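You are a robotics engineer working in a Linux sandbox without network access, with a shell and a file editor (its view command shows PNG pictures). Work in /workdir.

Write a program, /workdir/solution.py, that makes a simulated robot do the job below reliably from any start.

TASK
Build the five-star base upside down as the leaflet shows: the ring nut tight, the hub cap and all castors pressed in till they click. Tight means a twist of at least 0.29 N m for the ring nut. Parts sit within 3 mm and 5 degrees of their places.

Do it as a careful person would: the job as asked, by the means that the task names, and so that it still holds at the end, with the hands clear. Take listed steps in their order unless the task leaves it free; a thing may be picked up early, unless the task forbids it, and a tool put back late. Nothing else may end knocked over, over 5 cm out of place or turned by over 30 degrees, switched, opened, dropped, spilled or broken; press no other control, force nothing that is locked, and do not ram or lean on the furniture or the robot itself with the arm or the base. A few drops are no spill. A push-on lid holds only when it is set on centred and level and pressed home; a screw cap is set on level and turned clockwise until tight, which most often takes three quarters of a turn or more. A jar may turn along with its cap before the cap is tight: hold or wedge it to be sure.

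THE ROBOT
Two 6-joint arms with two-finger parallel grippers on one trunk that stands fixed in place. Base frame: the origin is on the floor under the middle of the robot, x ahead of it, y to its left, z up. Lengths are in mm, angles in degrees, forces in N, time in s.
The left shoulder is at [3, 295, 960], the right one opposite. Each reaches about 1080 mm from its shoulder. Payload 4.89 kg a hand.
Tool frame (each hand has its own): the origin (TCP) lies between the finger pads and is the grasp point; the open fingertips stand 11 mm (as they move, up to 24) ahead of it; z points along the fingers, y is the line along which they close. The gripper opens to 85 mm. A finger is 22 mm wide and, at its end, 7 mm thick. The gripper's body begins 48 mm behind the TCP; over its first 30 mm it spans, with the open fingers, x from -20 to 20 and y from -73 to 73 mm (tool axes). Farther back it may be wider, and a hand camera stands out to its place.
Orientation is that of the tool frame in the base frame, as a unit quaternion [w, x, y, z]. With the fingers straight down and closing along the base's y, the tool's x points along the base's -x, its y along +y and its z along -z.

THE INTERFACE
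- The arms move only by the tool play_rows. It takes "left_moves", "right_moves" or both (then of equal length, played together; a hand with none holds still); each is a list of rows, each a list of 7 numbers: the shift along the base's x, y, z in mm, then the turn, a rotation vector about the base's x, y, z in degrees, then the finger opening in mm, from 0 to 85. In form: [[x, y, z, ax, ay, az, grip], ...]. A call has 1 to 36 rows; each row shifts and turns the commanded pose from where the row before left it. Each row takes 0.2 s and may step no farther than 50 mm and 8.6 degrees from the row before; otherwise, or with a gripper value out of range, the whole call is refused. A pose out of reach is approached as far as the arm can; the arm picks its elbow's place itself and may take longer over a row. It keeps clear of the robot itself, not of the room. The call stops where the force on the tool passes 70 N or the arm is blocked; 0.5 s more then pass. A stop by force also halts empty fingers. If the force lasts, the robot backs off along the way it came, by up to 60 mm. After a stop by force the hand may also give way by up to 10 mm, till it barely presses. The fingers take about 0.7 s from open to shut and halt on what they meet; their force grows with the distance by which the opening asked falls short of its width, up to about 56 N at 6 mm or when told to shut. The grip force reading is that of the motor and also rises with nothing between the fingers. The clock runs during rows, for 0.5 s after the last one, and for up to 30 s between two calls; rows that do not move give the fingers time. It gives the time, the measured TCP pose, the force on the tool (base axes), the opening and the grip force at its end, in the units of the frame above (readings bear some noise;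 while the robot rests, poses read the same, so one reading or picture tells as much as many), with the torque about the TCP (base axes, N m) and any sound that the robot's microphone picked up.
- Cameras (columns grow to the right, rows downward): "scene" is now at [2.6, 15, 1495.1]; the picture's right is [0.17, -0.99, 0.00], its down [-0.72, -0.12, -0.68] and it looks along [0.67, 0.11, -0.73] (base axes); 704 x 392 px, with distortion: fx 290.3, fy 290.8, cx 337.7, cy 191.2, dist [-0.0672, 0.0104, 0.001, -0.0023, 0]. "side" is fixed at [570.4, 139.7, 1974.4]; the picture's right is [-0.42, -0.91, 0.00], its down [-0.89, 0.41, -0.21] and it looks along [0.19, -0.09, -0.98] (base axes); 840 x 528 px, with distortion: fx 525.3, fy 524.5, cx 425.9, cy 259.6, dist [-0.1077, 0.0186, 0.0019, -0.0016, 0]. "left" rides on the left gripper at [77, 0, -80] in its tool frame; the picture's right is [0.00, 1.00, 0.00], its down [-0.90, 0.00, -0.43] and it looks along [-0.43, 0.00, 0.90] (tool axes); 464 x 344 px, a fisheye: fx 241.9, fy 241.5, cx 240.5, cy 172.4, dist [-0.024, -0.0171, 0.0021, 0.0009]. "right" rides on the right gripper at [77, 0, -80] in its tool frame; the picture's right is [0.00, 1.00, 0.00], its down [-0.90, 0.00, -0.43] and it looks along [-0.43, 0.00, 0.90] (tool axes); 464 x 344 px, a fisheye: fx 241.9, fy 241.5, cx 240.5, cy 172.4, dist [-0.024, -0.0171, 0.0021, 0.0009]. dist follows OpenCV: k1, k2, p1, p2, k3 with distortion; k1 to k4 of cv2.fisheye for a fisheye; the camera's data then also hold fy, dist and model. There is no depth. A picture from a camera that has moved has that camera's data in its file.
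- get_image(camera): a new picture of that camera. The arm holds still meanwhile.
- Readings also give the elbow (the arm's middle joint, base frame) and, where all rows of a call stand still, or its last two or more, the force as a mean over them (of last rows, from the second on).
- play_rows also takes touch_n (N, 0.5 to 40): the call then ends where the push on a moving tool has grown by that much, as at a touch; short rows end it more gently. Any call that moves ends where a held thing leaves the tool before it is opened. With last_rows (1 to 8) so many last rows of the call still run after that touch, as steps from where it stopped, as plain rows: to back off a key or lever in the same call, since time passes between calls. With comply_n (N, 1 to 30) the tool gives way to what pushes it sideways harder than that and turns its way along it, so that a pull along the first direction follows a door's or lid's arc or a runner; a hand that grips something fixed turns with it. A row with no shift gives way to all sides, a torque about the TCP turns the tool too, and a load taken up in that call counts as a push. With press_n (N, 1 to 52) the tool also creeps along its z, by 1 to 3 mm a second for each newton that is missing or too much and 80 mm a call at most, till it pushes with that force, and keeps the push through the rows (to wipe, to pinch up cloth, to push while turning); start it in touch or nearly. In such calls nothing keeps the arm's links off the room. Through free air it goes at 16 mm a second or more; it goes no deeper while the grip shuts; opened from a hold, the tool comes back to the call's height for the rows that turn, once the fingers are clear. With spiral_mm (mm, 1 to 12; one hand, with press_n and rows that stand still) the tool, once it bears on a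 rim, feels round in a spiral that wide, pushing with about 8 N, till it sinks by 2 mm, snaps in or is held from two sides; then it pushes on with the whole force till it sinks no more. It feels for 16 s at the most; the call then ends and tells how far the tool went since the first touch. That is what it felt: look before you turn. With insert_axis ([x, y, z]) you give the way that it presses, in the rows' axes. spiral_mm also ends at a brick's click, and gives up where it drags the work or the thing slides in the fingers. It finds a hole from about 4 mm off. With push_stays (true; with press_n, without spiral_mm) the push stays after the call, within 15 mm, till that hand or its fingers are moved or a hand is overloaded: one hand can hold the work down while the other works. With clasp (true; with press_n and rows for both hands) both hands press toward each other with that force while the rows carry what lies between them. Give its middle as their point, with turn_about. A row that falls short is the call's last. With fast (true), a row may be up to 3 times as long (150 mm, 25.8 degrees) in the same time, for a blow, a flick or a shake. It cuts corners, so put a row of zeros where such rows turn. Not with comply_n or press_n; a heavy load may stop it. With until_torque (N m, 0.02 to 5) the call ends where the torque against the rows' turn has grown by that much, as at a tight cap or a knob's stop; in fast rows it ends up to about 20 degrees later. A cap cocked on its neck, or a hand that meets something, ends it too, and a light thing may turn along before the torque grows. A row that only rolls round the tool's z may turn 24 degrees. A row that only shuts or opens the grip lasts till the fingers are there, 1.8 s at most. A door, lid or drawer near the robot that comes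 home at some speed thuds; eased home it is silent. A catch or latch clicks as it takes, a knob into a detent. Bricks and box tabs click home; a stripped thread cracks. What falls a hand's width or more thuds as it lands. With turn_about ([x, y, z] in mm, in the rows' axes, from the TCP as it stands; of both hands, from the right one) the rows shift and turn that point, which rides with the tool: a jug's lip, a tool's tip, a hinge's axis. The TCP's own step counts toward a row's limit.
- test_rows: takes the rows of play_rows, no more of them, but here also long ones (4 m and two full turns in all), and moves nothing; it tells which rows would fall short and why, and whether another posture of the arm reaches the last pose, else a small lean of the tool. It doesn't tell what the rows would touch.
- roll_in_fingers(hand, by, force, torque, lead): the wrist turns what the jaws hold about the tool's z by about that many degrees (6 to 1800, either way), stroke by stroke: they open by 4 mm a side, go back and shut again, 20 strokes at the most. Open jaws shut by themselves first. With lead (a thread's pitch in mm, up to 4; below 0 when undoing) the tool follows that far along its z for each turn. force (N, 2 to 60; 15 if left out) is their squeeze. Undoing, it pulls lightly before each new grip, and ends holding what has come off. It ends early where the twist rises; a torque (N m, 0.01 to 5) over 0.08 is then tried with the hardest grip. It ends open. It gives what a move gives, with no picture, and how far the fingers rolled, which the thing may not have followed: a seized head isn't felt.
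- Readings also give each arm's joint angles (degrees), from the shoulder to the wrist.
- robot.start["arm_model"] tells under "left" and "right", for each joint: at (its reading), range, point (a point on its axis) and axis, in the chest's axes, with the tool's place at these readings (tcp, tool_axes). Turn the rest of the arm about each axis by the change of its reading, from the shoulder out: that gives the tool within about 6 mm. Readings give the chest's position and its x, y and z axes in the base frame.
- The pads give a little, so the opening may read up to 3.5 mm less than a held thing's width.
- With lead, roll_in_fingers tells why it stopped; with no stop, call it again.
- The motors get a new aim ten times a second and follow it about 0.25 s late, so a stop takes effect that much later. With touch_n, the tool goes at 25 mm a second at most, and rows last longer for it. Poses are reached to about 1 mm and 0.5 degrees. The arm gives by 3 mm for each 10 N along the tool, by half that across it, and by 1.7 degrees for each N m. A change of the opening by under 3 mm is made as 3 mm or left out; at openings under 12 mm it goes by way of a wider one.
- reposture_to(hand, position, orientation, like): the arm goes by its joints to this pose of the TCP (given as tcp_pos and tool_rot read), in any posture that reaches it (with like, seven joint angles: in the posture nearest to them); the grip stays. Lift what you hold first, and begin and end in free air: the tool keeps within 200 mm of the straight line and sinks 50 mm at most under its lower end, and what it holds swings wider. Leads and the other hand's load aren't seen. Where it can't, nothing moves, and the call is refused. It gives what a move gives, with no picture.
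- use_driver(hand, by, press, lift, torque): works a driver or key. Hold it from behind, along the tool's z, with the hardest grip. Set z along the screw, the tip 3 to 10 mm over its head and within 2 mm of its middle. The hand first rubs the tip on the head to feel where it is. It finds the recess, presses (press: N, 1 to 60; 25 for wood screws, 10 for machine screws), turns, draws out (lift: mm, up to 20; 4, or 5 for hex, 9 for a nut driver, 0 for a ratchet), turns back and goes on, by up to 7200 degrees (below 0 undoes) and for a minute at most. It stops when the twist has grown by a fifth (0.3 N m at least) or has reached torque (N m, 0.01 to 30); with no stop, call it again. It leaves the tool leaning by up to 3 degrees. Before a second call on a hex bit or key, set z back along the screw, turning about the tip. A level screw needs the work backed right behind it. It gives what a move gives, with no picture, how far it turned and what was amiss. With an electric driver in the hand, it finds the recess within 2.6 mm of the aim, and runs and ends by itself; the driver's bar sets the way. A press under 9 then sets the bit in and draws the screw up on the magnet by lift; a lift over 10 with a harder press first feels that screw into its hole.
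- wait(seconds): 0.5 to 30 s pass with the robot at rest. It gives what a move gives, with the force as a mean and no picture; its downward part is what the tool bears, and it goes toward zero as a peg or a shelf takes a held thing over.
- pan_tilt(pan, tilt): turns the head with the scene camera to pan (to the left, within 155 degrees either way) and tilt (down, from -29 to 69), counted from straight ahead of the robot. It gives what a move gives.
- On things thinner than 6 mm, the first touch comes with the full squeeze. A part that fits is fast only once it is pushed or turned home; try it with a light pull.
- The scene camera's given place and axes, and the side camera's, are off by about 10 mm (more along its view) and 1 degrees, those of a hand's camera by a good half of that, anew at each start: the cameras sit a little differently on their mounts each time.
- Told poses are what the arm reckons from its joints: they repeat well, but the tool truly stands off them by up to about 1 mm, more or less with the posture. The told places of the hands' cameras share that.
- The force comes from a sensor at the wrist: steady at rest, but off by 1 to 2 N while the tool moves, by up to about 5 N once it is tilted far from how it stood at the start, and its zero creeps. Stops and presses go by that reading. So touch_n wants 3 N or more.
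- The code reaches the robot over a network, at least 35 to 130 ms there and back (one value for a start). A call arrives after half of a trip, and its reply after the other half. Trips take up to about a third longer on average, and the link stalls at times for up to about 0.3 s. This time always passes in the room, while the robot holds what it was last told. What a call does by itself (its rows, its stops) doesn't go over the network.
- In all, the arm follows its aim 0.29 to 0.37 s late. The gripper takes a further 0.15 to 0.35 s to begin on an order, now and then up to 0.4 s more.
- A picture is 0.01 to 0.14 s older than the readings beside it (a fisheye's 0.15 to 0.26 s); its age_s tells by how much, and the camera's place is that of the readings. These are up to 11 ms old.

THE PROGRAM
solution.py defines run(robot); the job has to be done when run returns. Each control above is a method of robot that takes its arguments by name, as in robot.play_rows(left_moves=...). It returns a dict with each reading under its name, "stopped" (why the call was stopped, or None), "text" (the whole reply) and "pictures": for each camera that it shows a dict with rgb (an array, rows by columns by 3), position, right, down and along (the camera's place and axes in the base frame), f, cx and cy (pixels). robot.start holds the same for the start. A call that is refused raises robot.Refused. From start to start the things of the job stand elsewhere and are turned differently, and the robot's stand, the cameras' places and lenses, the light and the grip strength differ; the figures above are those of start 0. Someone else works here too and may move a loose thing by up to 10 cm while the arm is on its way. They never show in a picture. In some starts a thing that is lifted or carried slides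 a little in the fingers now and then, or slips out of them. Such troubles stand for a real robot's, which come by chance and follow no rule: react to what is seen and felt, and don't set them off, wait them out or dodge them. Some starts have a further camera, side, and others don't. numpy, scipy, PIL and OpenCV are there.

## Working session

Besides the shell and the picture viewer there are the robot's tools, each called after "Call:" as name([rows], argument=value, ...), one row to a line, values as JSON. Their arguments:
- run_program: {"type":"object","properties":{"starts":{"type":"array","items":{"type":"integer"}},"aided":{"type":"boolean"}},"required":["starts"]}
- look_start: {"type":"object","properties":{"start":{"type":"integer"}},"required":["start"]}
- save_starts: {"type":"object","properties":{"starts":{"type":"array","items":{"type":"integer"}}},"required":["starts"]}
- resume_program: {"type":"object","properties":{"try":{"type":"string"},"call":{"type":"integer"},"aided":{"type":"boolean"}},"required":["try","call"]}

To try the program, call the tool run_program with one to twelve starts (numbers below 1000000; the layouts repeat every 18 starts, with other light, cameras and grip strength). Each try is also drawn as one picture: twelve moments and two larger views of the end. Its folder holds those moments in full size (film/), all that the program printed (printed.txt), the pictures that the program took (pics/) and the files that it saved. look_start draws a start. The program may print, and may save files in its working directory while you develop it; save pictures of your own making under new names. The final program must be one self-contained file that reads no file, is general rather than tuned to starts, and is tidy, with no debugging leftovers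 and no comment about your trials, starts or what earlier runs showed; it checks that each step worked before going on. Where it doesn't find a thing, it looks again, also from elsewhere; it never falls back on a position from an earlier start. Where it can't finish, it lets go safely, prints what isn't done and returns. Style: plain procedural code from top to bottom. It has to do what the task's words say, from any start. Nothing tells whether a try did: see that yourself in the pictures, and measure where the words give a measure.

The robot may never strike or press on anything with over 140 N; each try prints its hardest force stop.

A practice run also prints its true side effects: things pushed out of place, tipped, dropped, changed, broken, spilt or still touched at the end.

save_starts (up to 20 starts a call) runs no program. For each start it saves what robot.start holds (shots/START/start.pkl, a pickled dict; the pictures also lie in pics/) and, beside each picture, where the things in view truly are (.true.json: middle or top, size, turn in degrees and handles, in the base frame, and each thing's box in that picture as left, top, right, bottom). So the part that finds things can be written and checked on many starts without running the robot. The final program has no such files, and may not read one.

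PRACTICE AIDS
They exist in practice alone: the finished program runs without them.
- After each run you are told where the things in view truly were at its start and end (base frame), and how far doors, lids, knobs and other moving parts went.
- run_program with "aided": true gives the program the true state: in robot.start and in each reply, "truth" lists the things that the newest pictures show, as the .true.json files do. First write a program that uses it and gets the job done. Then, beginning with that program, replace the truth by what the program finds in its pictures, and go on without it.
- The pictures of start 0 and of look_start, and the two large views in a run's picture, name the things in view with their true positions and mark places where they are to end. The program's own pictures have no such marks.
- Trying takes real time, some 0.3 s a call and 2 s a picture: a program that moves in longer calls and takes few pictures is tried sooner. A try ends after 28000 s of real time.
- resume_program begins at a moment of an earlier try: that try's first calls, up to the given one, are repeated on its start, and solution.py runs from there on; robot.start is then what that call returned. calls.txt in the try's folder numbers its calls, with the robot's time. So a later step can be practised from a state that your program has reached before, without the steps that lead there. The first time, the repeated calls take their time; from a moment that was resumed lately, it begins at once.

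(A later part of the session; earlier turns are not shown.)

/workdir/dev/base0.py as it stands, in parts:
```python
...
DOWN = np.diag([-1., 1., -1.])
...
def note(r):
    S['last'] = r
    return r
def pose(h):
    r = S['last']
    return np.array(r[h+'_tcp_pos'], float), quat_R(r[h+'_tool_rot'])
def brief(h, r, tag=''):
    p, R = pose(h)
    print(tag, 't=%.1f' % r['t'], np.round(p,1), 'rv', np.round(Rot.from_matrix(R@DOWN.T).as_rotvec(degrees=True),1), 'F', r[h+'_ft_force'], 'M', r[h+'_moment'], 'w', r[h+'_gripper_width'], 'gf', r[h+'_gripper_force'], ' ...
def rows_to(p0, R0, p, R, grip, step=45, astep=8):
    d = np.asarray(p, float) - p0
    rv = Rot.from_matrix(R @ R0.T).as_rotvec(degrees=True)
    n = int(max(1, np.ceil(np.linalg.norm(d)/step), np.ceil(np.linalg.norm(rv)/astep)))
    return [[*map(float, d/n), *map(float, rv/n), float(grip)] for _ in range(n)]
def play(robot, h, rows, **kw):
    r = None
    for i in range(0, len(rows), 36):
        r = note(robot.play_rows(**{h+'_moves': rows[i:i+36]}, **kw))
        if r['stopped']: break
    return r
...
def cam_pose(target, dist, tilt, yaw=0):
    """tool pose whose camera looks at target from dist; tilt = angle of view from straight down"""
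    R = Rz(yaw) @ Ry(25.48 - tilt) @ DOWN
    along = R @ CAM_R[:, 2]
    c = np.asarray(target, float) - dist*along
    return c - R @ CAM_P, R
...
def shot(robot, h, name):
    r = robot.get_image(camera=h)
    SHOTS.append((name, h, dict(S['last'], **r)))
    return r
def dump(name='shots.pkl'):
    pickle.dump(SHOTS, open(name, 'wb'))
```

```bash
cd /workdir; head -8 runs/004_start0/printed.txt; cat > dev/show.py <<'E'
import sys, pickle, numpy as np, cv2, glob
from PIL import Image
def mont(ims, cols, scale=1.0, out='tmp/v.png', labels=None):
    ims=[cv2.resize(i,None,fx=scale,fy=scale,interpolation=cv2.INTER_CUBIC) if scale!=1 else i.copy() for i in ims]
    H=max(i.shape[0] for i in ims); W=max(i.shape[1] for i in ims)
    o=[]
    for k,i in enumerate(ims):
        if i.ndim==2: i=np.dstack([i]*3)
        c=np.zeros((H,W,3),np.uint8); c[:i.shape[0],:i.shape[1]]=np.clip(i,0,255)
        cv2.putText(c,str(labels[k] if labels else k),(4,16),0,0.55,(255,255,0),1,cv2.LINE_AA)
        o.append(c)
    while len(o)%cols: o.append(np.zeros((H,W,3),np.uint8))
    Image.fromarray(np.vstack([np.hstack(o[i:i+cols]) for i in range(0,len(o),cols)])).save(out)
if __name__=='__main__':
    run=sys.argv[1]; cols=int(sys.argv[2]); sc=float(sys.argv[3])
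    fs=sorted(glob.glob(f'runs/{run}*/pics/*.png'))
    fs=[f for f in fs if not f.split('/')[-1].startswith('000')]
    if len(sys.argv)>4:
        idx=[int(a) for a in sys.argv[4:]]
        fs=[f for f in fs if int(f.split('/')[-1].split('_')[0]) in idx]
    mont([np.array(Image.open(f).convert('RGB')) for f in fs],cols,sc,labels=[f.split('/')[-1][:-4] for f in fs])
E
python3 dev/show.py 004 4 1
```

```text
/workdir/runs/004_start0 ['.link', 'solution.py', 'printed.txt', 'pics'] 3.13.15 (main, Aug  5 2026, 12:25:43) [GCC 15.3.0] 4.12.0 2.3.5 True
1.16.1
dict_keys(['stopped', 'text', 't', 'left_tcp_pos', 'left_tool_rot', 'left_ft_force', 'left_moment', 'left_gripper_width', 'left_gripper_force', 'left_joint angles', 'left_elbow', 'right_tcp_pos', 'right_tool_rot', 'right_ft_force', 'right_moment', 'right_gripper_width', 'right_gripper_force', 'right_joint angles', 'right_elbow', 'chest position', 'chest axes', 'head pan, tilt', 'truth', 'pictures', 'arm_model'])
hub0 t=2.3 [817.8  79.8 914.8] rv [0.1 0.3 0. ] F [-0.6, 0.8, 0.6] M [-0.13, -0.07, 0.02] w 85.1 gf 0.0 stop None
taken
dict_keys(['stopped', 'text', 'taken', 'truth', 'pictures'])
leaf0 t=5.0 [1048.7  169.4  977.9] rv [  0.  -34.2   0.1] F [-0.4, 1.6, -1.2] M [-0.17, -0.15, -0.14] w 85.1 gf 0.1 stop None
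leaf1 t=6.0 [1058.1  180.3  978.2] rv [  0.  -34.6  -0.5] F [-0.6, 2.0, -1.6] M [-0.23, -0.19, -0.16] w 85.1 gf 0.1 stop None
```

View /workdir/tmp/v.png

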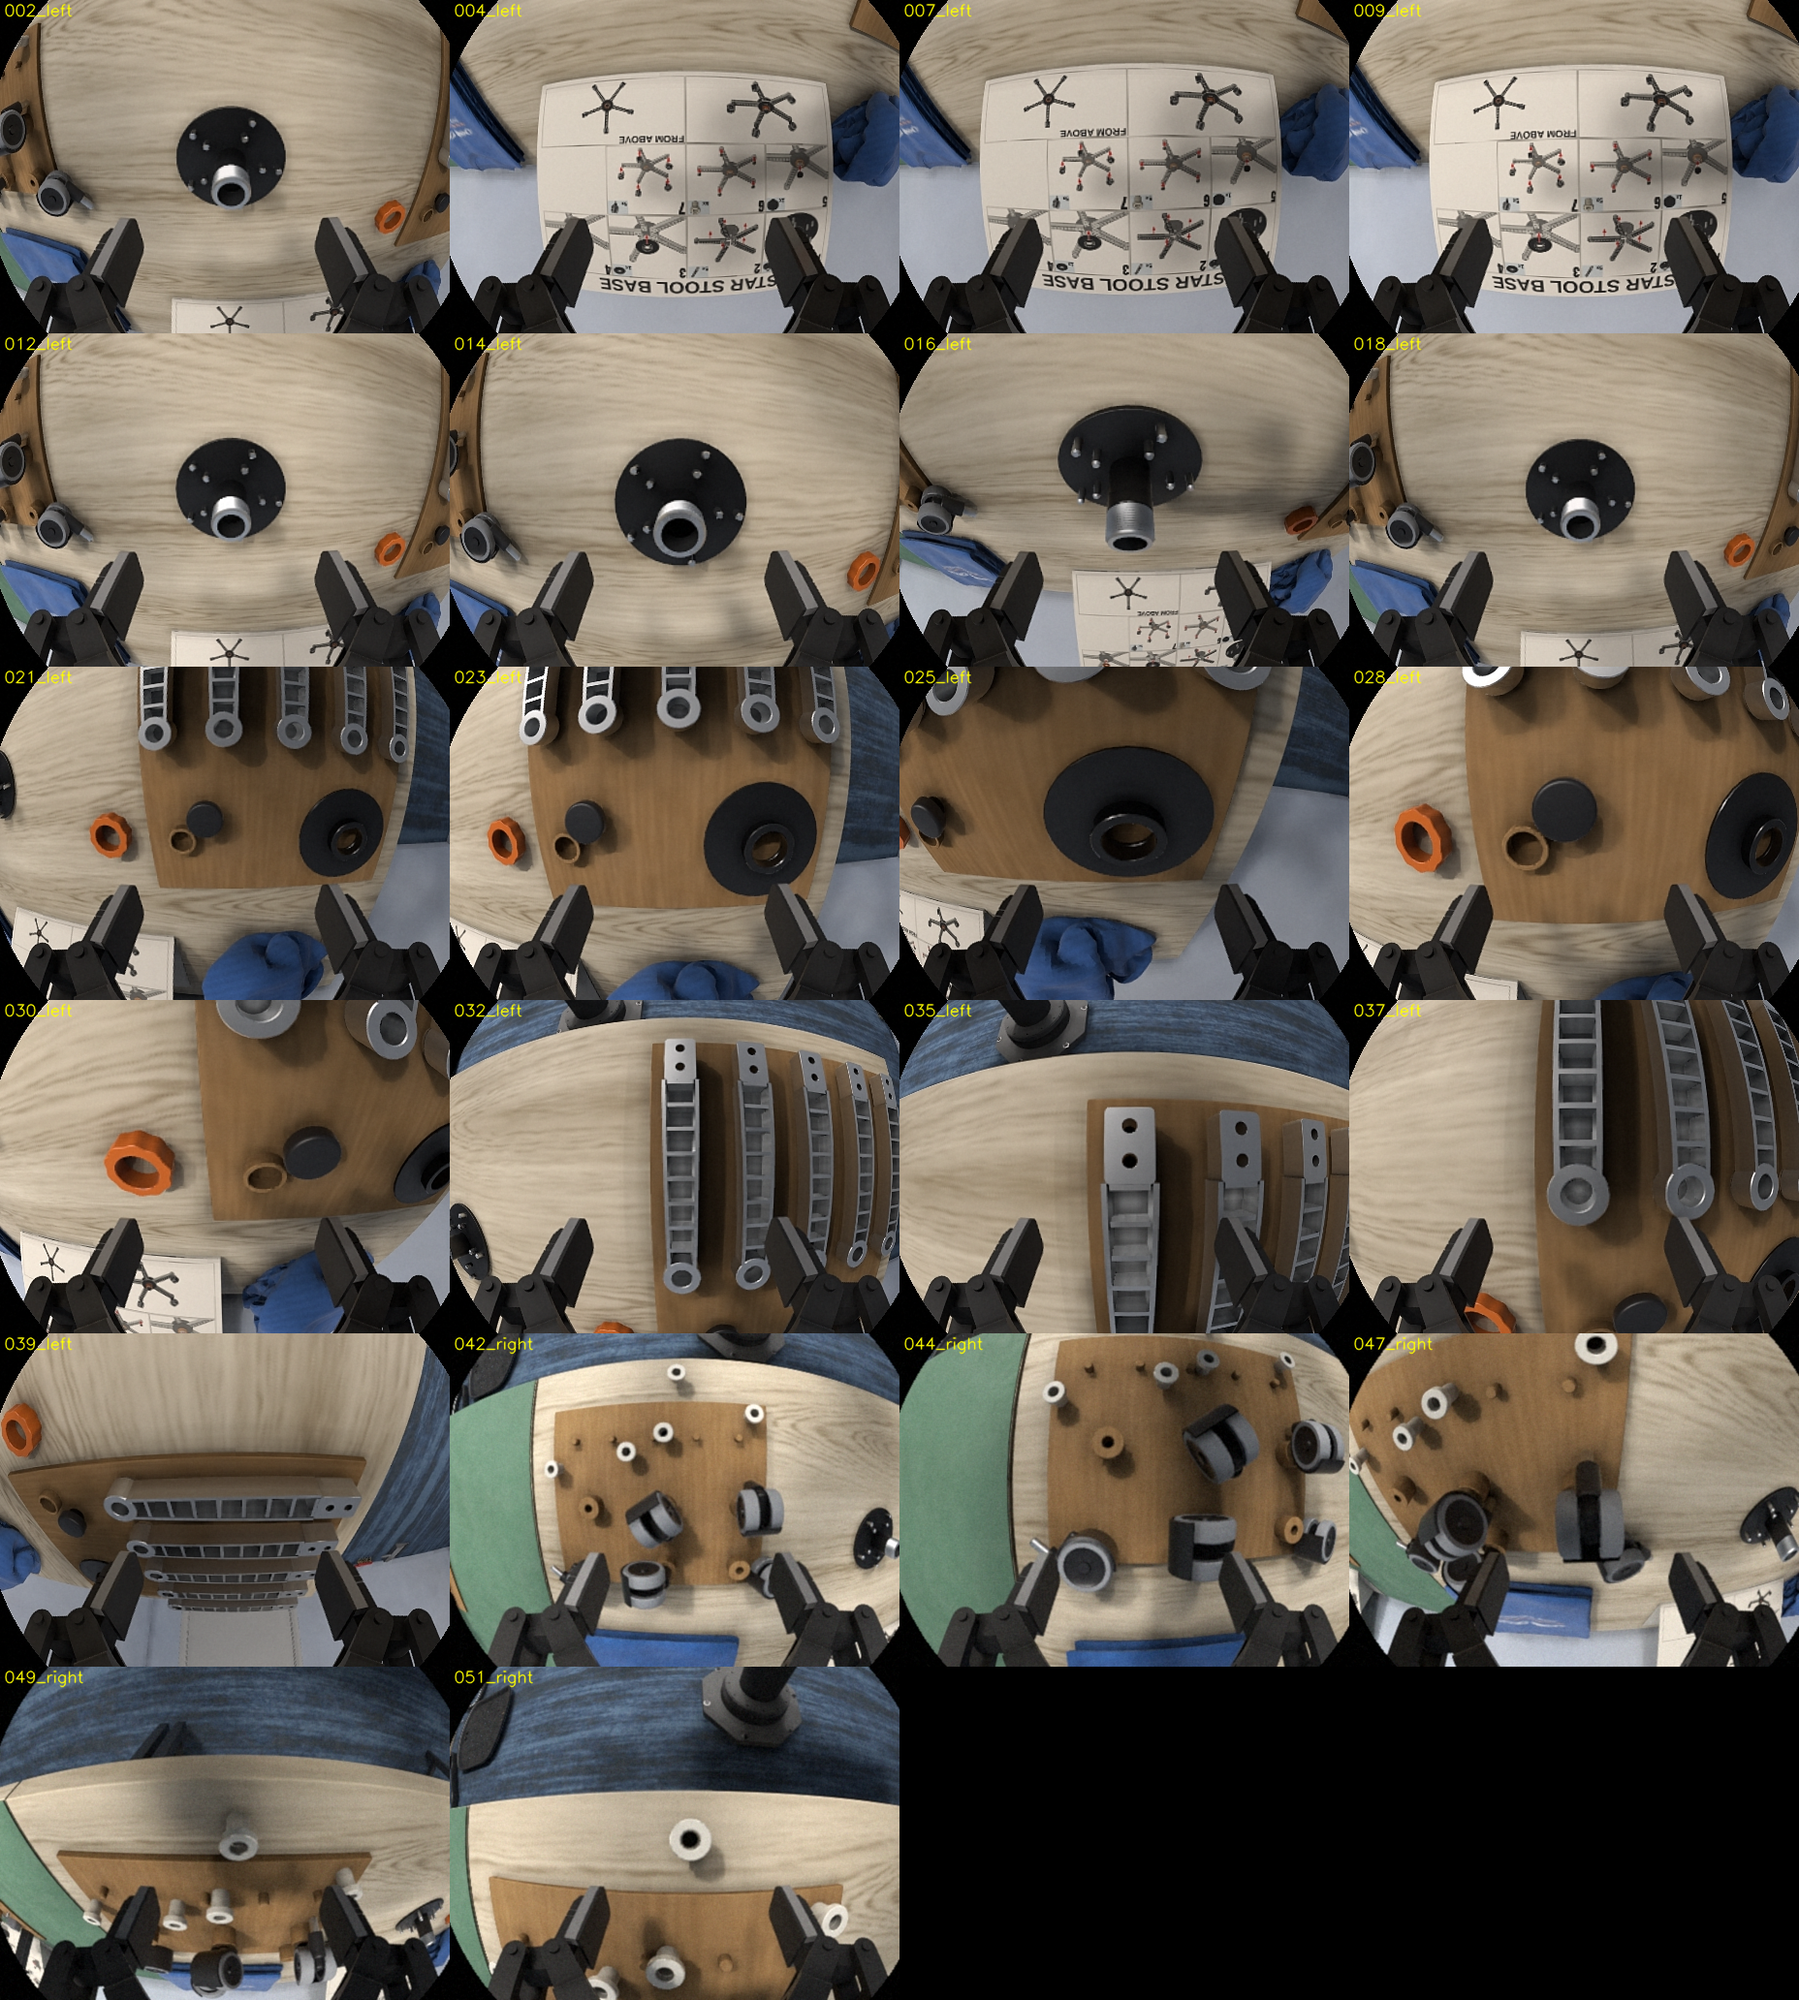

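```bash
cd /workdir; python3 - <<'E'
import cv2, numpy as np
from PIL import Image
a=np.array(Image.open('runs/004_start0/pics/007_left.png').convert('RGB'))[::-1,::-1]
a=a[25:290,60:400]
Image.fromarray(cv2.resize(a,None,fx=4.5,fy=4.5,interpolation=cv2.INTER_LANCZOS4)).save('tmp/v.png')
E
cat runs/004_start0/calls.txt | head -12; ls runs/004_start0/film; python3 -c "
from PIL import Image
print(Image.open('runs/004_start0/film.png').size)"
```

```text
1 2.3 s play_rows
2 2.3 s get_image
3 5.0 s play_rows
4 5.1 s get_image
5 6.0 s play_rows
6 6.0 s get_image
7 7.7 s play_rows
8 7.8 s get_image
9 10.5 s play_rows
10 10.6 s get_image
11 11.7 s play_rows
12 11.8 s get_image
00_0s.png
01_5s.png
02_5s.png
03_11s.png
04_19s.png
05_25s.png
06_25s.png
07_30s.png
08_38s.png
09_44s.png
10_44s.png
11_48s.png
(1280, 1000)
```

View /workdir/tmp/v.png

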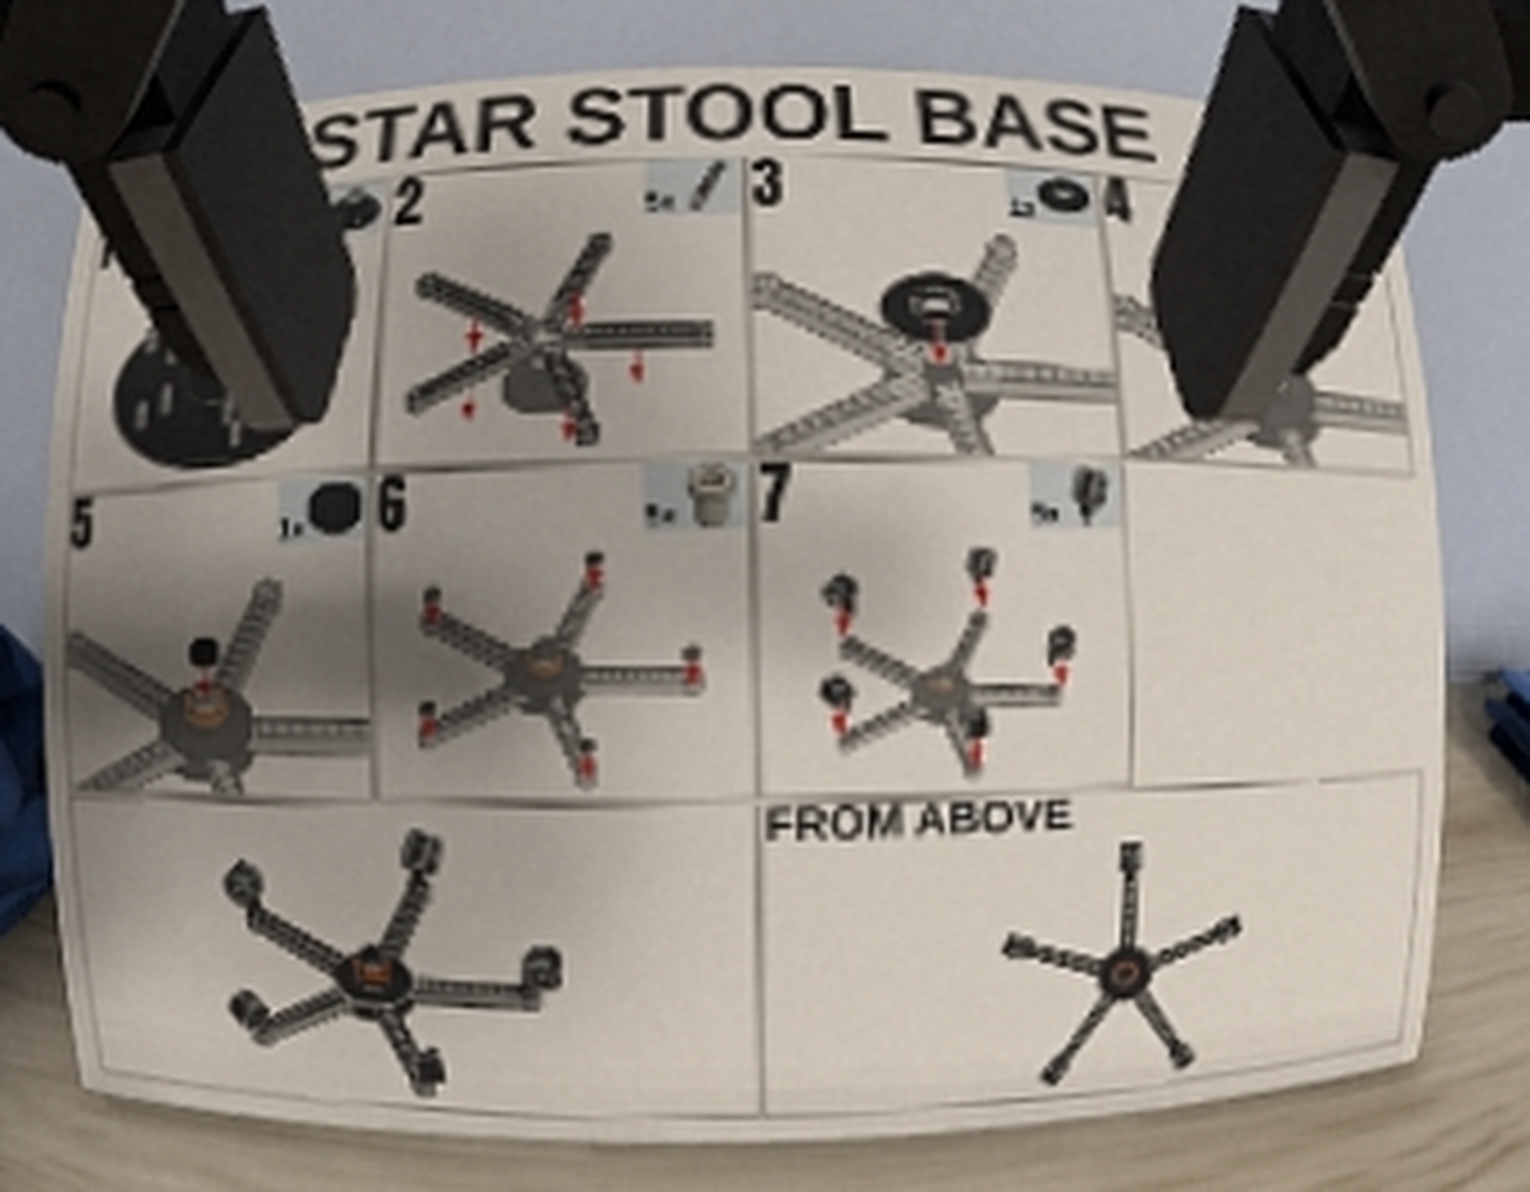

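View /workdir/runs/004_start0/film.png

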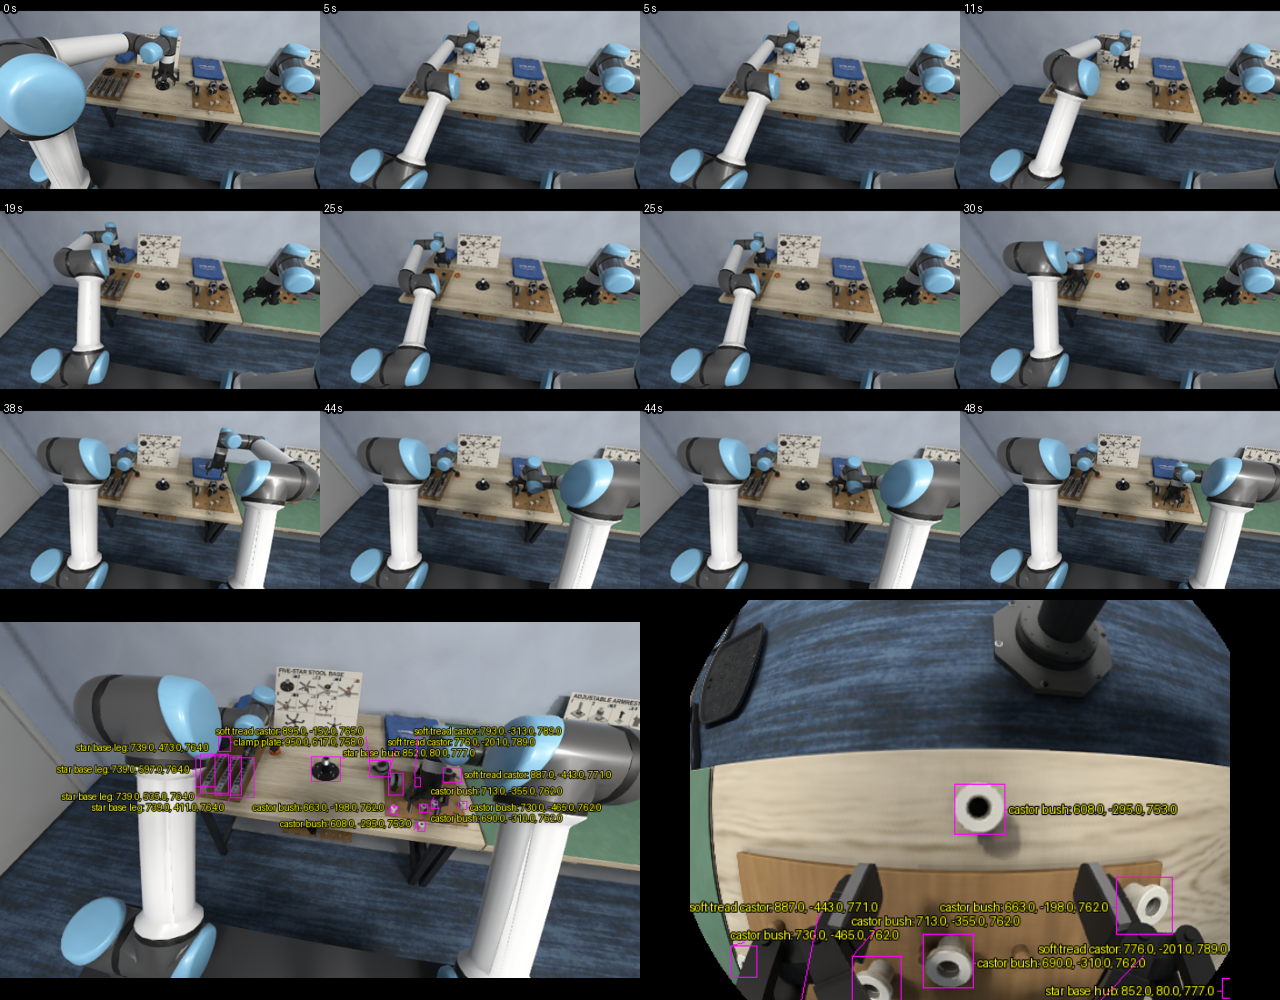

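```bash
cd /workdir; cat >> dev/base0.py <<'E'

def ik(h, p, R, q6ref=0):
    """joint angles of the start posture family; None if out of reach"""
    s = 1 if h == 'left' else -1
    w = np.asarray(p, float) - 242*R[:, 2] - np.array([60, 420*s, 960.])
    r = np.hypot(w[0], w[1])
    if r < 200: return None
    az = np.arctan2(w[1], w[0]) + s*np.arcsin(134/r)
    e = np.array([np.cos(az), np.sin(az), 0]); n = np.array([-np.sin(az), np.cos(az), 0])
    z = R[:, 2]
    a5 = np.cross(z, n); sn = np.linalg.norm(a5)
    if sn < 1e-3: return None
    a5 = a5/sn
    u = w - 100*a5
    d = np.hypot(u@e, u[2])
    return dict(d=d, sin5=sn, a5=a5, az=np.degrees(az))
def reach(h, p, R):
    k = ik(h, p, R)
    return k is not None and k['d'] < 812
def settle(robot, h, grip=85, n=2):
    return play(robot, h, [[0,0,0,0,0,0,grip]]*n)
def go(robot, h, p, R, grip=85, step=45, tag='', still=2, **kw):
    p0, R0 = pose(h)
    r = play(robot, h, rows_to(p0, R0, p, R, grip, step) + [[0,0,0,0,0,0,float(grip)]]*still, **kw)
    p1, R1 = pose(h)
    brief(h, r, (tag or 'go') + ' err %.1f %.1f' % (np.linalg.norm(p1-p), np.degrees(Rot.from_matrix(R1@R.T).magnitude())))
    return r
E
cat > dev/e2.py <<'E'
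def run(robot):
    note(robot.start)
    t0=time.time()
    def look(h, tgt, d, tilt, yaw, name, up=False):
        p, R = cam_pose(tgt, d, tilt, yaw)
        if not reach(h,p,R):
            print('skip', name, tilt, yaw); return
        if up:
            p0,R0=pose(h)
            go(robot,h,[p0[0],p0[1],max(p0[2],920)],R0,still=0)
            go(robot,h,[p[0],p[1],max(p[2],920)],R,still=0)
        go(robot, h, p, R, tag=name)
        shot(robot, h, name)
    H=[852,80,770]
    for d,t,y in [(260,25,0),(200,25,45),(200,25,90),(200,25,135),(200,45,70),(200,10,20),(200,25,-45),(200,25,-90),(200,50,-60),(200,45,0),(190,70,0),(190,70,-40),(170,30,0)]:
        look('left',H,d,t,y,'hub')
    print(time.time()-t0)
    for k,(T,vs) in enumerate([([950,617,760],[(170,45,0),(200,55,30),(220,45,-30),(170,70,30)]),([945,330,750],[(140,25,0),(140,45,0),(140,70,20),(140,35,60)]),([925,452,760],[(140,35,0),(150,65,45),(150,70,80)]),
          ([660,411,770],[(130,10,0),(130,25,45),(130,25,90),(150,65,90),(150,65,30)]),([820,411,770],[(130,10,0),(130,25,90),(150,65,90)]),([739,411,770],[(220,70,90),(220,10,90),(220,10,0)])]):
        for j,(d,t,y) in enumerate(vs): look('left',T,d,t,y,'L%d'%k,up=j==0)
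    go(robot,'left',[550,400,1000],DOWN)
    for k,(T,vs) in enumerate([([780,-280,760],[(300,25,0),(260,25,60),(260,25,120),(260,25,-60),(260,10,-90),(260,45,0)]),([887,-443,775],[(150,10,0),(150,25,60),(160,55,60),(160,65,100),(160,60,20)]),([776,-201,795],[(150,25,0),(150,25,-90),(160,75,-90),(160,75,-45),(160,70,0)]),([608,-295,755],[(130,25,0),(130,55,0),(130,80,0)])]):
        for j,(d,t,y) in enumerate(vs): look('right',T,d,t,y,'R%d'%k,up=j==0)
    dump()
    print(time.time()-t0)
E
cat dev/base0.py dev/e2.py > solution.py
```

```text
(no output)
```

Call:
run_program(starts=[0])

```text
start 0: the program ran to its end; ended at 162 s after 123 calls; force stops 0; side effects: none; picture: runs/005_start0/film.png
truly, at the start (base frame, mm): star base hub middle [852.0, 80.0, 777.0], turned -78.0 degrees; star base leg middle [739.0, 659.0, 764.0], turned 0.0 degrees; castor bush middle [663.0, -198.0, 762.0], turned 6.0 degrees; star base leg middle [739.0, 597.0, 764.0], turned 0.0 degrees; castor bush middle [690.0, -310.0, 762.0], turned -124.0 degrees; star base leg middle [739.0, 535.0, 764.0], turned 0.0 degrees; castor bush middle [608.0, -295.0, 753.0], turned 108.0 degrees; star base leg middle [739.0, 473.0, 764.0], turned 0.0 degrees; castor bush middle [730.0, -465.0, 762.0], turned 151.0 degrees; star base leg middle [739.0, 411.0, 764.0], turned 0.0 degrees; castor bush middle [713.0, -355.0, 762.0], turned -17.0 degrees; clamp plate middle [950.0, 617.0, 758.0], turned -90.0 degrees; soft tread castor middle [776.0, -201.0, 789.0], turned 4.0 degrees; soft tread castor middle [793.0, -313.0, 789.0], turned -146.0 degrees; soft tread castor middle [887.0, -443.0, 771.0], turned 143.0 degrees; soft tread castor middle [895.0, -152.0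, 765.0], turned -50.0 degrees
truly, at the end (base frame, mm): star base hub middle [852.0, 80.0, 777.0], turned -78.0 degrees; star base leg middle [739.0, 659.0, 764.0], turned 0.0 degrees; castor bush middle [663.0, -198.0, 762.0], turned 6.0 degrees; star base leg middle [739.0, 597.0, 764.0], turned 0.0 degrees; castor bush middle [690.0, -310.0, 762.0], turned -124.0 degrees; star base leg middle [739.0, 535.0, 764.0], turned 0.0 degrees; castor bush middle [608.0, -295.0, 753.0], turned 108.0 degrees; star base leg middle [739.0, 473.0, 764.0], turned 0.0 degrees; castor bush middle [730.0, -465.0, 762.0], turned 151.0 degrees; star base leg middle [739.0, 411.0, 764.0], turned 0.0 degrees; castor bush middle [713.0, -355.0, 762.0], turned -17.0 degrees; clamp plate middle [950.0, 617.0, 758.0], turned -90.0 degrees; soft tread castor middle [776.0, -201.0, 789.0], turned 4.0 degrees; soft tread castor middle [793.0, -313.0, 789.0], turned -146.0 degrees; soft tread castor middle [887.0, -443.0, 771.0], turned 143.0 degrees; soft tread castor middle [895.0, -152.0, 765.0], turned -50.0 degrees
   0.4 -59.8] F [0.2, -0.2, 0.6] M [0.03, 0.02, 0.02] w 85.1 gf 0.0 stop None
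R0 err 0.8 0.3 t=124.6 [ 779.4 -288.2  918.6] rv [ 12.5  12.2 -89.3] F [0.7, 1.0, -0.2] M [-0.11, 0.11, 0.04] w 85.1 gf 0.1 stop None
R0 err 0.7 0.2 t=128.1 [ 695.8 -279.8  894.8] rv [  0.1 -19.5  -0.1] F [0.4, 1.8, 0.3] M [-0.24, 0.07, -0.12] w 85.1 gf 0.1 stop None
skip R1 10 0
R1 err 1.0 0.5 t=130.8 [ 892.8 -431.5  829.6] rv [-0.5  0.  60. ] F [0.6, -0.2, 0.0] M [0.04, 0.09, 0.0] w 85.1 gf 0.1 stop None
R1 err 0.6 0.1 t=132.7 [ 874.6 -464.3  835.7] rv [ 15.5 -26.7  58.7] F [2.2, 2.4, -0.3] M [-0.27, 0.27, 0.06] w 85.1 gf 0.1 stop None
R1 err 1.2 0.3 t=135.0 [ 894.  -477.1  829.3] rv [ 34.3 -28.5  95.7] F [2.7, 1.0, -0.7] M [-0.04, 0.32, 0.27] w 85.1 gf 0.0 stop None
R1 err 0.9 0.2 t=138.3 [ 858.2 -453.   832.5] rv [  5.8 -34.3  19.5] F [1.3, 2.6, 0.5] M [-0.29, 0.19, -0.18] w 85.1 gf 0.0 stop None
go err 0.4 0.0 t=139.4 [ 858.5 -452.9  920.3] rv [  5.8 -34.3  19.5] F [0.7, 2.3, -0.2] M [-0.28, 0.07, -0.19] w 85.1 gf 0.1 stop None
go err 0.4 0.3 t=141.3 [ 789.1 -200.7  920.2] rv [-0.2  0.3  0. ] F [0.5, 0.4, 0.2] M [-0.05, 0.05, -0.01] w 85.1 gf 0.0 stop None
R2 err 0.5 0.0 t=142.7 [ 788.6 -201.3  850.5] rv [0.  0.5 0. ] F [-0.1, 0.2, 0.1] M [-0.03, -0.03, 0.0] w 85.1 gf 0.0 stop None
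R2 err 0.5 0.1 t=146.2 [ 775.8 -214.3  850.6] rv [  0.3   0.4 -90.1] F [0.5, 0.1, 0.0] M [0.01, 0.08, -0.02] w 85.1 gf 0.1 stop None
R2 err 0.4 0.6 t=148.7 [ 775.8 -157.6  843.2] rv [-38.1 -39.  -83.6] F [-1.9, -0.5, 3.0] M [0.3, -0.16, 0.19] w 85.1 gf 0.1 stop None
R2 err 0.7 0.4 t=151.1 [ 744.8 -170.1  842.4] rv [-19.6 -47.  -42.4] F [-1.1, 1.9, 1.7] M [-0.11, 0.03, -0.08] w 85.1 gf 0.0 stop None
R2 err 1.3 0.4 t=153.4 [ 736.3 -202.1  847.2] rv [  0.  -44.3   0.4] F [0.2, 3.4, 0.4] M [-0.36, 0.07, -0.36] w 85.1 gf 0.1 stop None
go err 0.2 0.2 t=154.5 [ 736.4 -202.   920.2] rv [  0.1 -44.2   0.4] F [0.2, 3.0, 0.1] M [-0.31, 0.05, -0.33] w 85.1 gf 0.1 stop None
go err 0.2 0.5 t=156.3 [ 629.3 -294.9  920.1] rv [0.  0.  0.1] F [0.7, 0.1, 0.4] M [0.01, 0.12, -0.01] w 85.1 gf 0.1 stop None
R3 err 0.7 0.3 t=158.0 [ 629.3 -294.4  791.9] rv [-0.2  0.6  0.1] F [0.6, 0.3, 0.1] M [-0.01, 0.08, -0.01] w 85.1 gf 0.0 stop None
R3 err 0.8 0.5 t=160.0 [ 608.6 -295.4  797.7] rv [  0.1 -29.1  -0.1] F [0.4, 2.5, -0.3] M [-0.29, 0.05, -0.19] w 85.1 gf 0.1 stop None
R3 err 0.3 0.2 t=161.9 [ 589.9 -295.   793.6] rv [  0.  -54.7  -0.1] F [0.7, 3.8, 0.7] M [-0.35, 0.16, -0.47] w 85.1 gf 0.1 stop None
464.11857891082764
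```

```bash
cd /workdir; grep -v "^go" runs/005_start0/printed.txt | cut -c1-150 | head -40; python3 dev/show.py 005 7 0.62
```

```text
hub err 0.7 0.1 t=2.5 [818.   80.3 925.4] rv [0.  0.3 0. ] F [-0.4, 0.6, -0.2] M [-0.1, -0.05, 0.02] w 85.1 gf 0.1 stop None
hub err 0.5 0.4 t=4.7 [846.6  74.  870.8] rv [-0.6  0.4 45.2] F [-0.7, 0.4, -0.4] M [-0.07, -0.09, 0.01] w 85.1 gf 0.1 stop None
hub err 0.9 0.4 t=7.1 [851.4  71.2 870.6] rv [-0.3  0.8 89.8] F [-0.7, 0.1, -0.2] M [-0.04, -0.1, 0.03] w 85.1 gf 0.0 stop None
hub err 0.9 0.3 t=9.4 [858.5  74.7 871. ] rv [ -0.3   0.4 135. ] F [-0.9, 0.7, 0.0] M [-0.11, -0.12, 0.02] w 85.1 gf 0.0 stop None
hub err 0.5 0.2 t=12.3 [837.1  40.5 861.6] rv [ 11.9 -17.2  69.1] F [-0.4, 0.1, -0.9] M [0.04, -0.07, -0.02] w 85.1 gf 0.0 stop None
skip hub 10 20
hub err 0.4 0.1 t=16.4 [846.5  85.8 870.3] rv [  0.1   0.5 -44.9] F [-0.6, 0.2, 0.2] M [-0.02, -0.09, 0.03] w 85.1 gf 0.1 stop None
hub err 0.7 0.1 t=18.7 [851.8  87.6 870.9] rv [  0.4   0.5 -90. ] F [-1.4, 0.5, 0.2] M [-0.06, -0.19, 0.02] w 85.1 gf 0.0 stop None
hub err 1.0 0.3 t=20.8 [827.2 122.7 858.5] rv [-12.7 -22.4 -58.8] F [-1.1, 1.3, 1.3] M [-0.09, -0.11, 0.03] w 85.1 gf 0.1 stop None
hub err 0.8 0.2 t=23.5 [809.3  80.5 861.5] rv [ -0.1 -19.5  -0.1] F [-0.1, 1.2, -0.7] M [-0.15, -0.04, -0.06] w 85.1 gf 0.0 stop None
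hub err 0.9 0.4 t=25.4 [784.8  80.6 831.4] rv [  0.  -44.7   0.4] F [-0.5, 2.5, -1.2] M [-0.24, -0.17, -0.24] w 85.1 gf 0.0 stop None
hub err 1.0 0.3 t=27.7 [800.2 123.3 832.9] rv [-15.3 -42.7 -38.1] F [0.0, 2.1, 0.3] M [-0.18, 0.02, -0.14] w 85.1 gf 0.0 stop None
hub err 1.2 0.3 t=30.4 [849.8  79.4 842.5] rv [-0.2 -4.4  0. ] F [-0.1, 0.3, -0.1] M [-0.06, 0.0, 0.0] w 85.1 gf 0.1 stop None
64.0138463973999
L0 err 0.7 0.4 t=36.4 [929.2 616.5 830. ] rv [  0.1 -19.5   0.3] F [-0.3, 0.8, -0.6] M [-0.12, -0.08, -0.02] w 85.1 gf 0.0 stop None
L0 err 0.4 0.4 t=38.3 [900.2 588.5 843.4] rv [  7.7 -29.2  29.3] F [-0.5, 1.0, -1.9] M [-0.06, -0.19, -0.09] w 85.1 gf 0.2 stop None
L0 err 0.3 0.3 t=41.0 [901.3 645.4 866.1] rv [ -4.9 -19.  -30. ] F [-0.8, 1.4, -0.1] M [-0.19, -0.13, -0.03] w 85.1 gf 0.0 stop None
L0 err 1.1 0.2 t=43.9 [907.1 592.2 814.4] rv [ 11.4 -43.5  28.4] F [-0.3, 1.5, -1.7] M [-0.07, -0.19, -0.14] w 85.1 gf 0.1 stop None
L1 err 1.0 0.6 t=49.2 [962.1 331.  796.2] rv [-0.1  0.3  0.6] F [-1.0, 0.3, 0.3] M [-0.06, -0.13, 0.02] w 85.1 gf 0.0 stop None
L1 err 0.6 0.5 t=51.0 [945.  330.5 799.1] rv [  0.1 -19.3  -0.5] F [-0.4, 1.0, -0.7] M [-0.15, -0.09, -0.04] w 85.1 gf 0.0 stop None
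L1 err 0.8 0.5 t=53.1 [925.6 322.2 795. ] rv [  7.4 -44.1  19.4] F [-1.2, 1.4, -2.2] M [-0.07, -0.34, -0.16] w 85.1 gf 0.0 stop None
L1 err 0.4 0.4 t=55.6 [949.5 338.1 798.4] rv [ 5.  -8.6 59.4] F [-0.6, 0.3, -0.6] M [-0.02, -0.08, 0.0] w 85.1 gf 0.1 stop None
L2 err 0.5 0.4 t=60.9 [934.3 452.2 808.4] rv [ 0.1 -9.5 -0.3] F [-0.5, 0.5, -0.2] M [-0.08, -0.08, 0.0] w 85.1 gf 0.0 stop None
L2 err 0.6 0.6 t=63.4 [906.6 433.6 811.1] rv [ 15.  -37.7  43.5] F [-0.4, 1.0, -2.2] M [0.02, -0.19, -0.08] w 85.1 gf 0.1 stop None
L2 err 0.8 0.3 t=65.5 [919.7 422.6 807.5] rv [ 31.  -36.6  75.6] F [-1.7, -0.2, -1.4] M [0.15, -0.2, -0.16] w 85.1 gf 0.1 stop None
L3 err 0.8 0.3 t=71.7 [690.8 410.9 799.8] rv [ 0.2 15.7  0. ] F [-1.5, -0.3, 0.6] M [0.03, -0.22, 0.01] w 85.1 gf 0.1 stop None
L3 err 0.7 0.3 t=74.2 [674.6 425.8 807.4] rv [-0.2  0.1 44.9] F [-0.8, 0.8, -0.2] M [-0.12, -0.11, 0.02] w 85.1 gf 0.1 stop None
L3 err 0.7 0.2 t=76.5 [660.6 432.  807.2] rv [-0.3  0.5 90.2] F [-0.9, -0.1, 0.1] M [0.01, -0.12, 0.02] w 85.1 gf 0.0 stop None
L3 err 0.6 0.4 t=78.8 [659.7 385.4 820.2] rv [ 30.9 -30.5  85.9] F [-1.3, -0.4, -1.4] M [0.14, -0.14, -0.12] w 85.1 gf 0.0 stop None
L3 err 1.2 0.3 t=81.5 [638.7 398.3 821.4] rv [ 10.  -38.6  29. ] F [-0.8, 1.6, -2.1] M [-0.07, -0.26, -0.16] w 85.1 gf 0.1 stop None
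L4 err 0.7 0.3 t=86.9 [850.3 411.4 801. ] rv [-0.1 15.4  0.2] F [-1.4, 0.1, 0.6] M [-0.03, -0.2, 0.03] w 85.1 gf 0.1 stop None
L4 err 0.9 0.2 t=90.4 [820.1 431.7 806.6] rv [-0.5  0.3 89.8] F [-0.6, -0.3, 0.2] M [0.04, -0.07, 0.01] w 85.1 gf 0.0 stop None
L4 err 0.8 0.2 t=92.9 [820.6 384.9 820.9] rv [ 30.8 -30.8  86.1] F [-2.0, -0.4, -1.5] M [0.15, -0.21, -0.19] w 85.1 gf 0.1 stop None
L5 err 0.6 0.2 t=97.0 [739.4 315.2 841.7] rv [ 34.7 -34.7  85. ] F [-1.7, -1.0, -1.5] M [0.24, -0.18, -0.17] w 85.1 gf 0.1 stop None
L5 err 0.8 0.0 t=99.8 [739.7 426.  889.3] rv [-12.1  12.1  89.4] F [-1.6, 0.9, 0.9] M [-0.08, -0.22, 0.09] w 85.1 gf 0.1 stop None
L5 err 0.6 0.2 t=103.3 [753.8 411.6 888.9] rv [ 0.  15.3  0.1] F [-1.6, -0.6, 0.8] M [0.06, -0.25, 0.02] w 85.1 gf 0.1 stop None
R0 err 1.2 0.1 t=111.4 [ 729.2 -279.   950.7] rv [0.1 0.5 0. ] F [0.1, -0.2, -0.3] M [0.03, 0.02, -0.01] w 85.1 gf 0.1 stop None
R0 err 0.7 0.4 t=114.1 [ 763.8 -309.4  914.7] rv [-0.5  0.1 60. ] F [0.1, 0.2, 0.4] M [-0.03, 0.0, 0.01] w 85.1 gf 0.1 stop None
R0 err 0.7 0.2 t=116.8 [ 796.3 -309.5  914.8] rv [ -0.7   0.3 119.9] F [0.3, 0.1, -0.5] M [-0.01, 0.05, -0.02] w 85.1 gf 0.1 stop None
R0 err 1.8 0.2 t=122.5 [ 764.8 -251.9  915. ] rv [  0.4   0.4 -59.8] F [0.2, -0.2, 0.6] M [0.03, 0.02, 0.02] w 85.1 gf 0.0 stop None
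```

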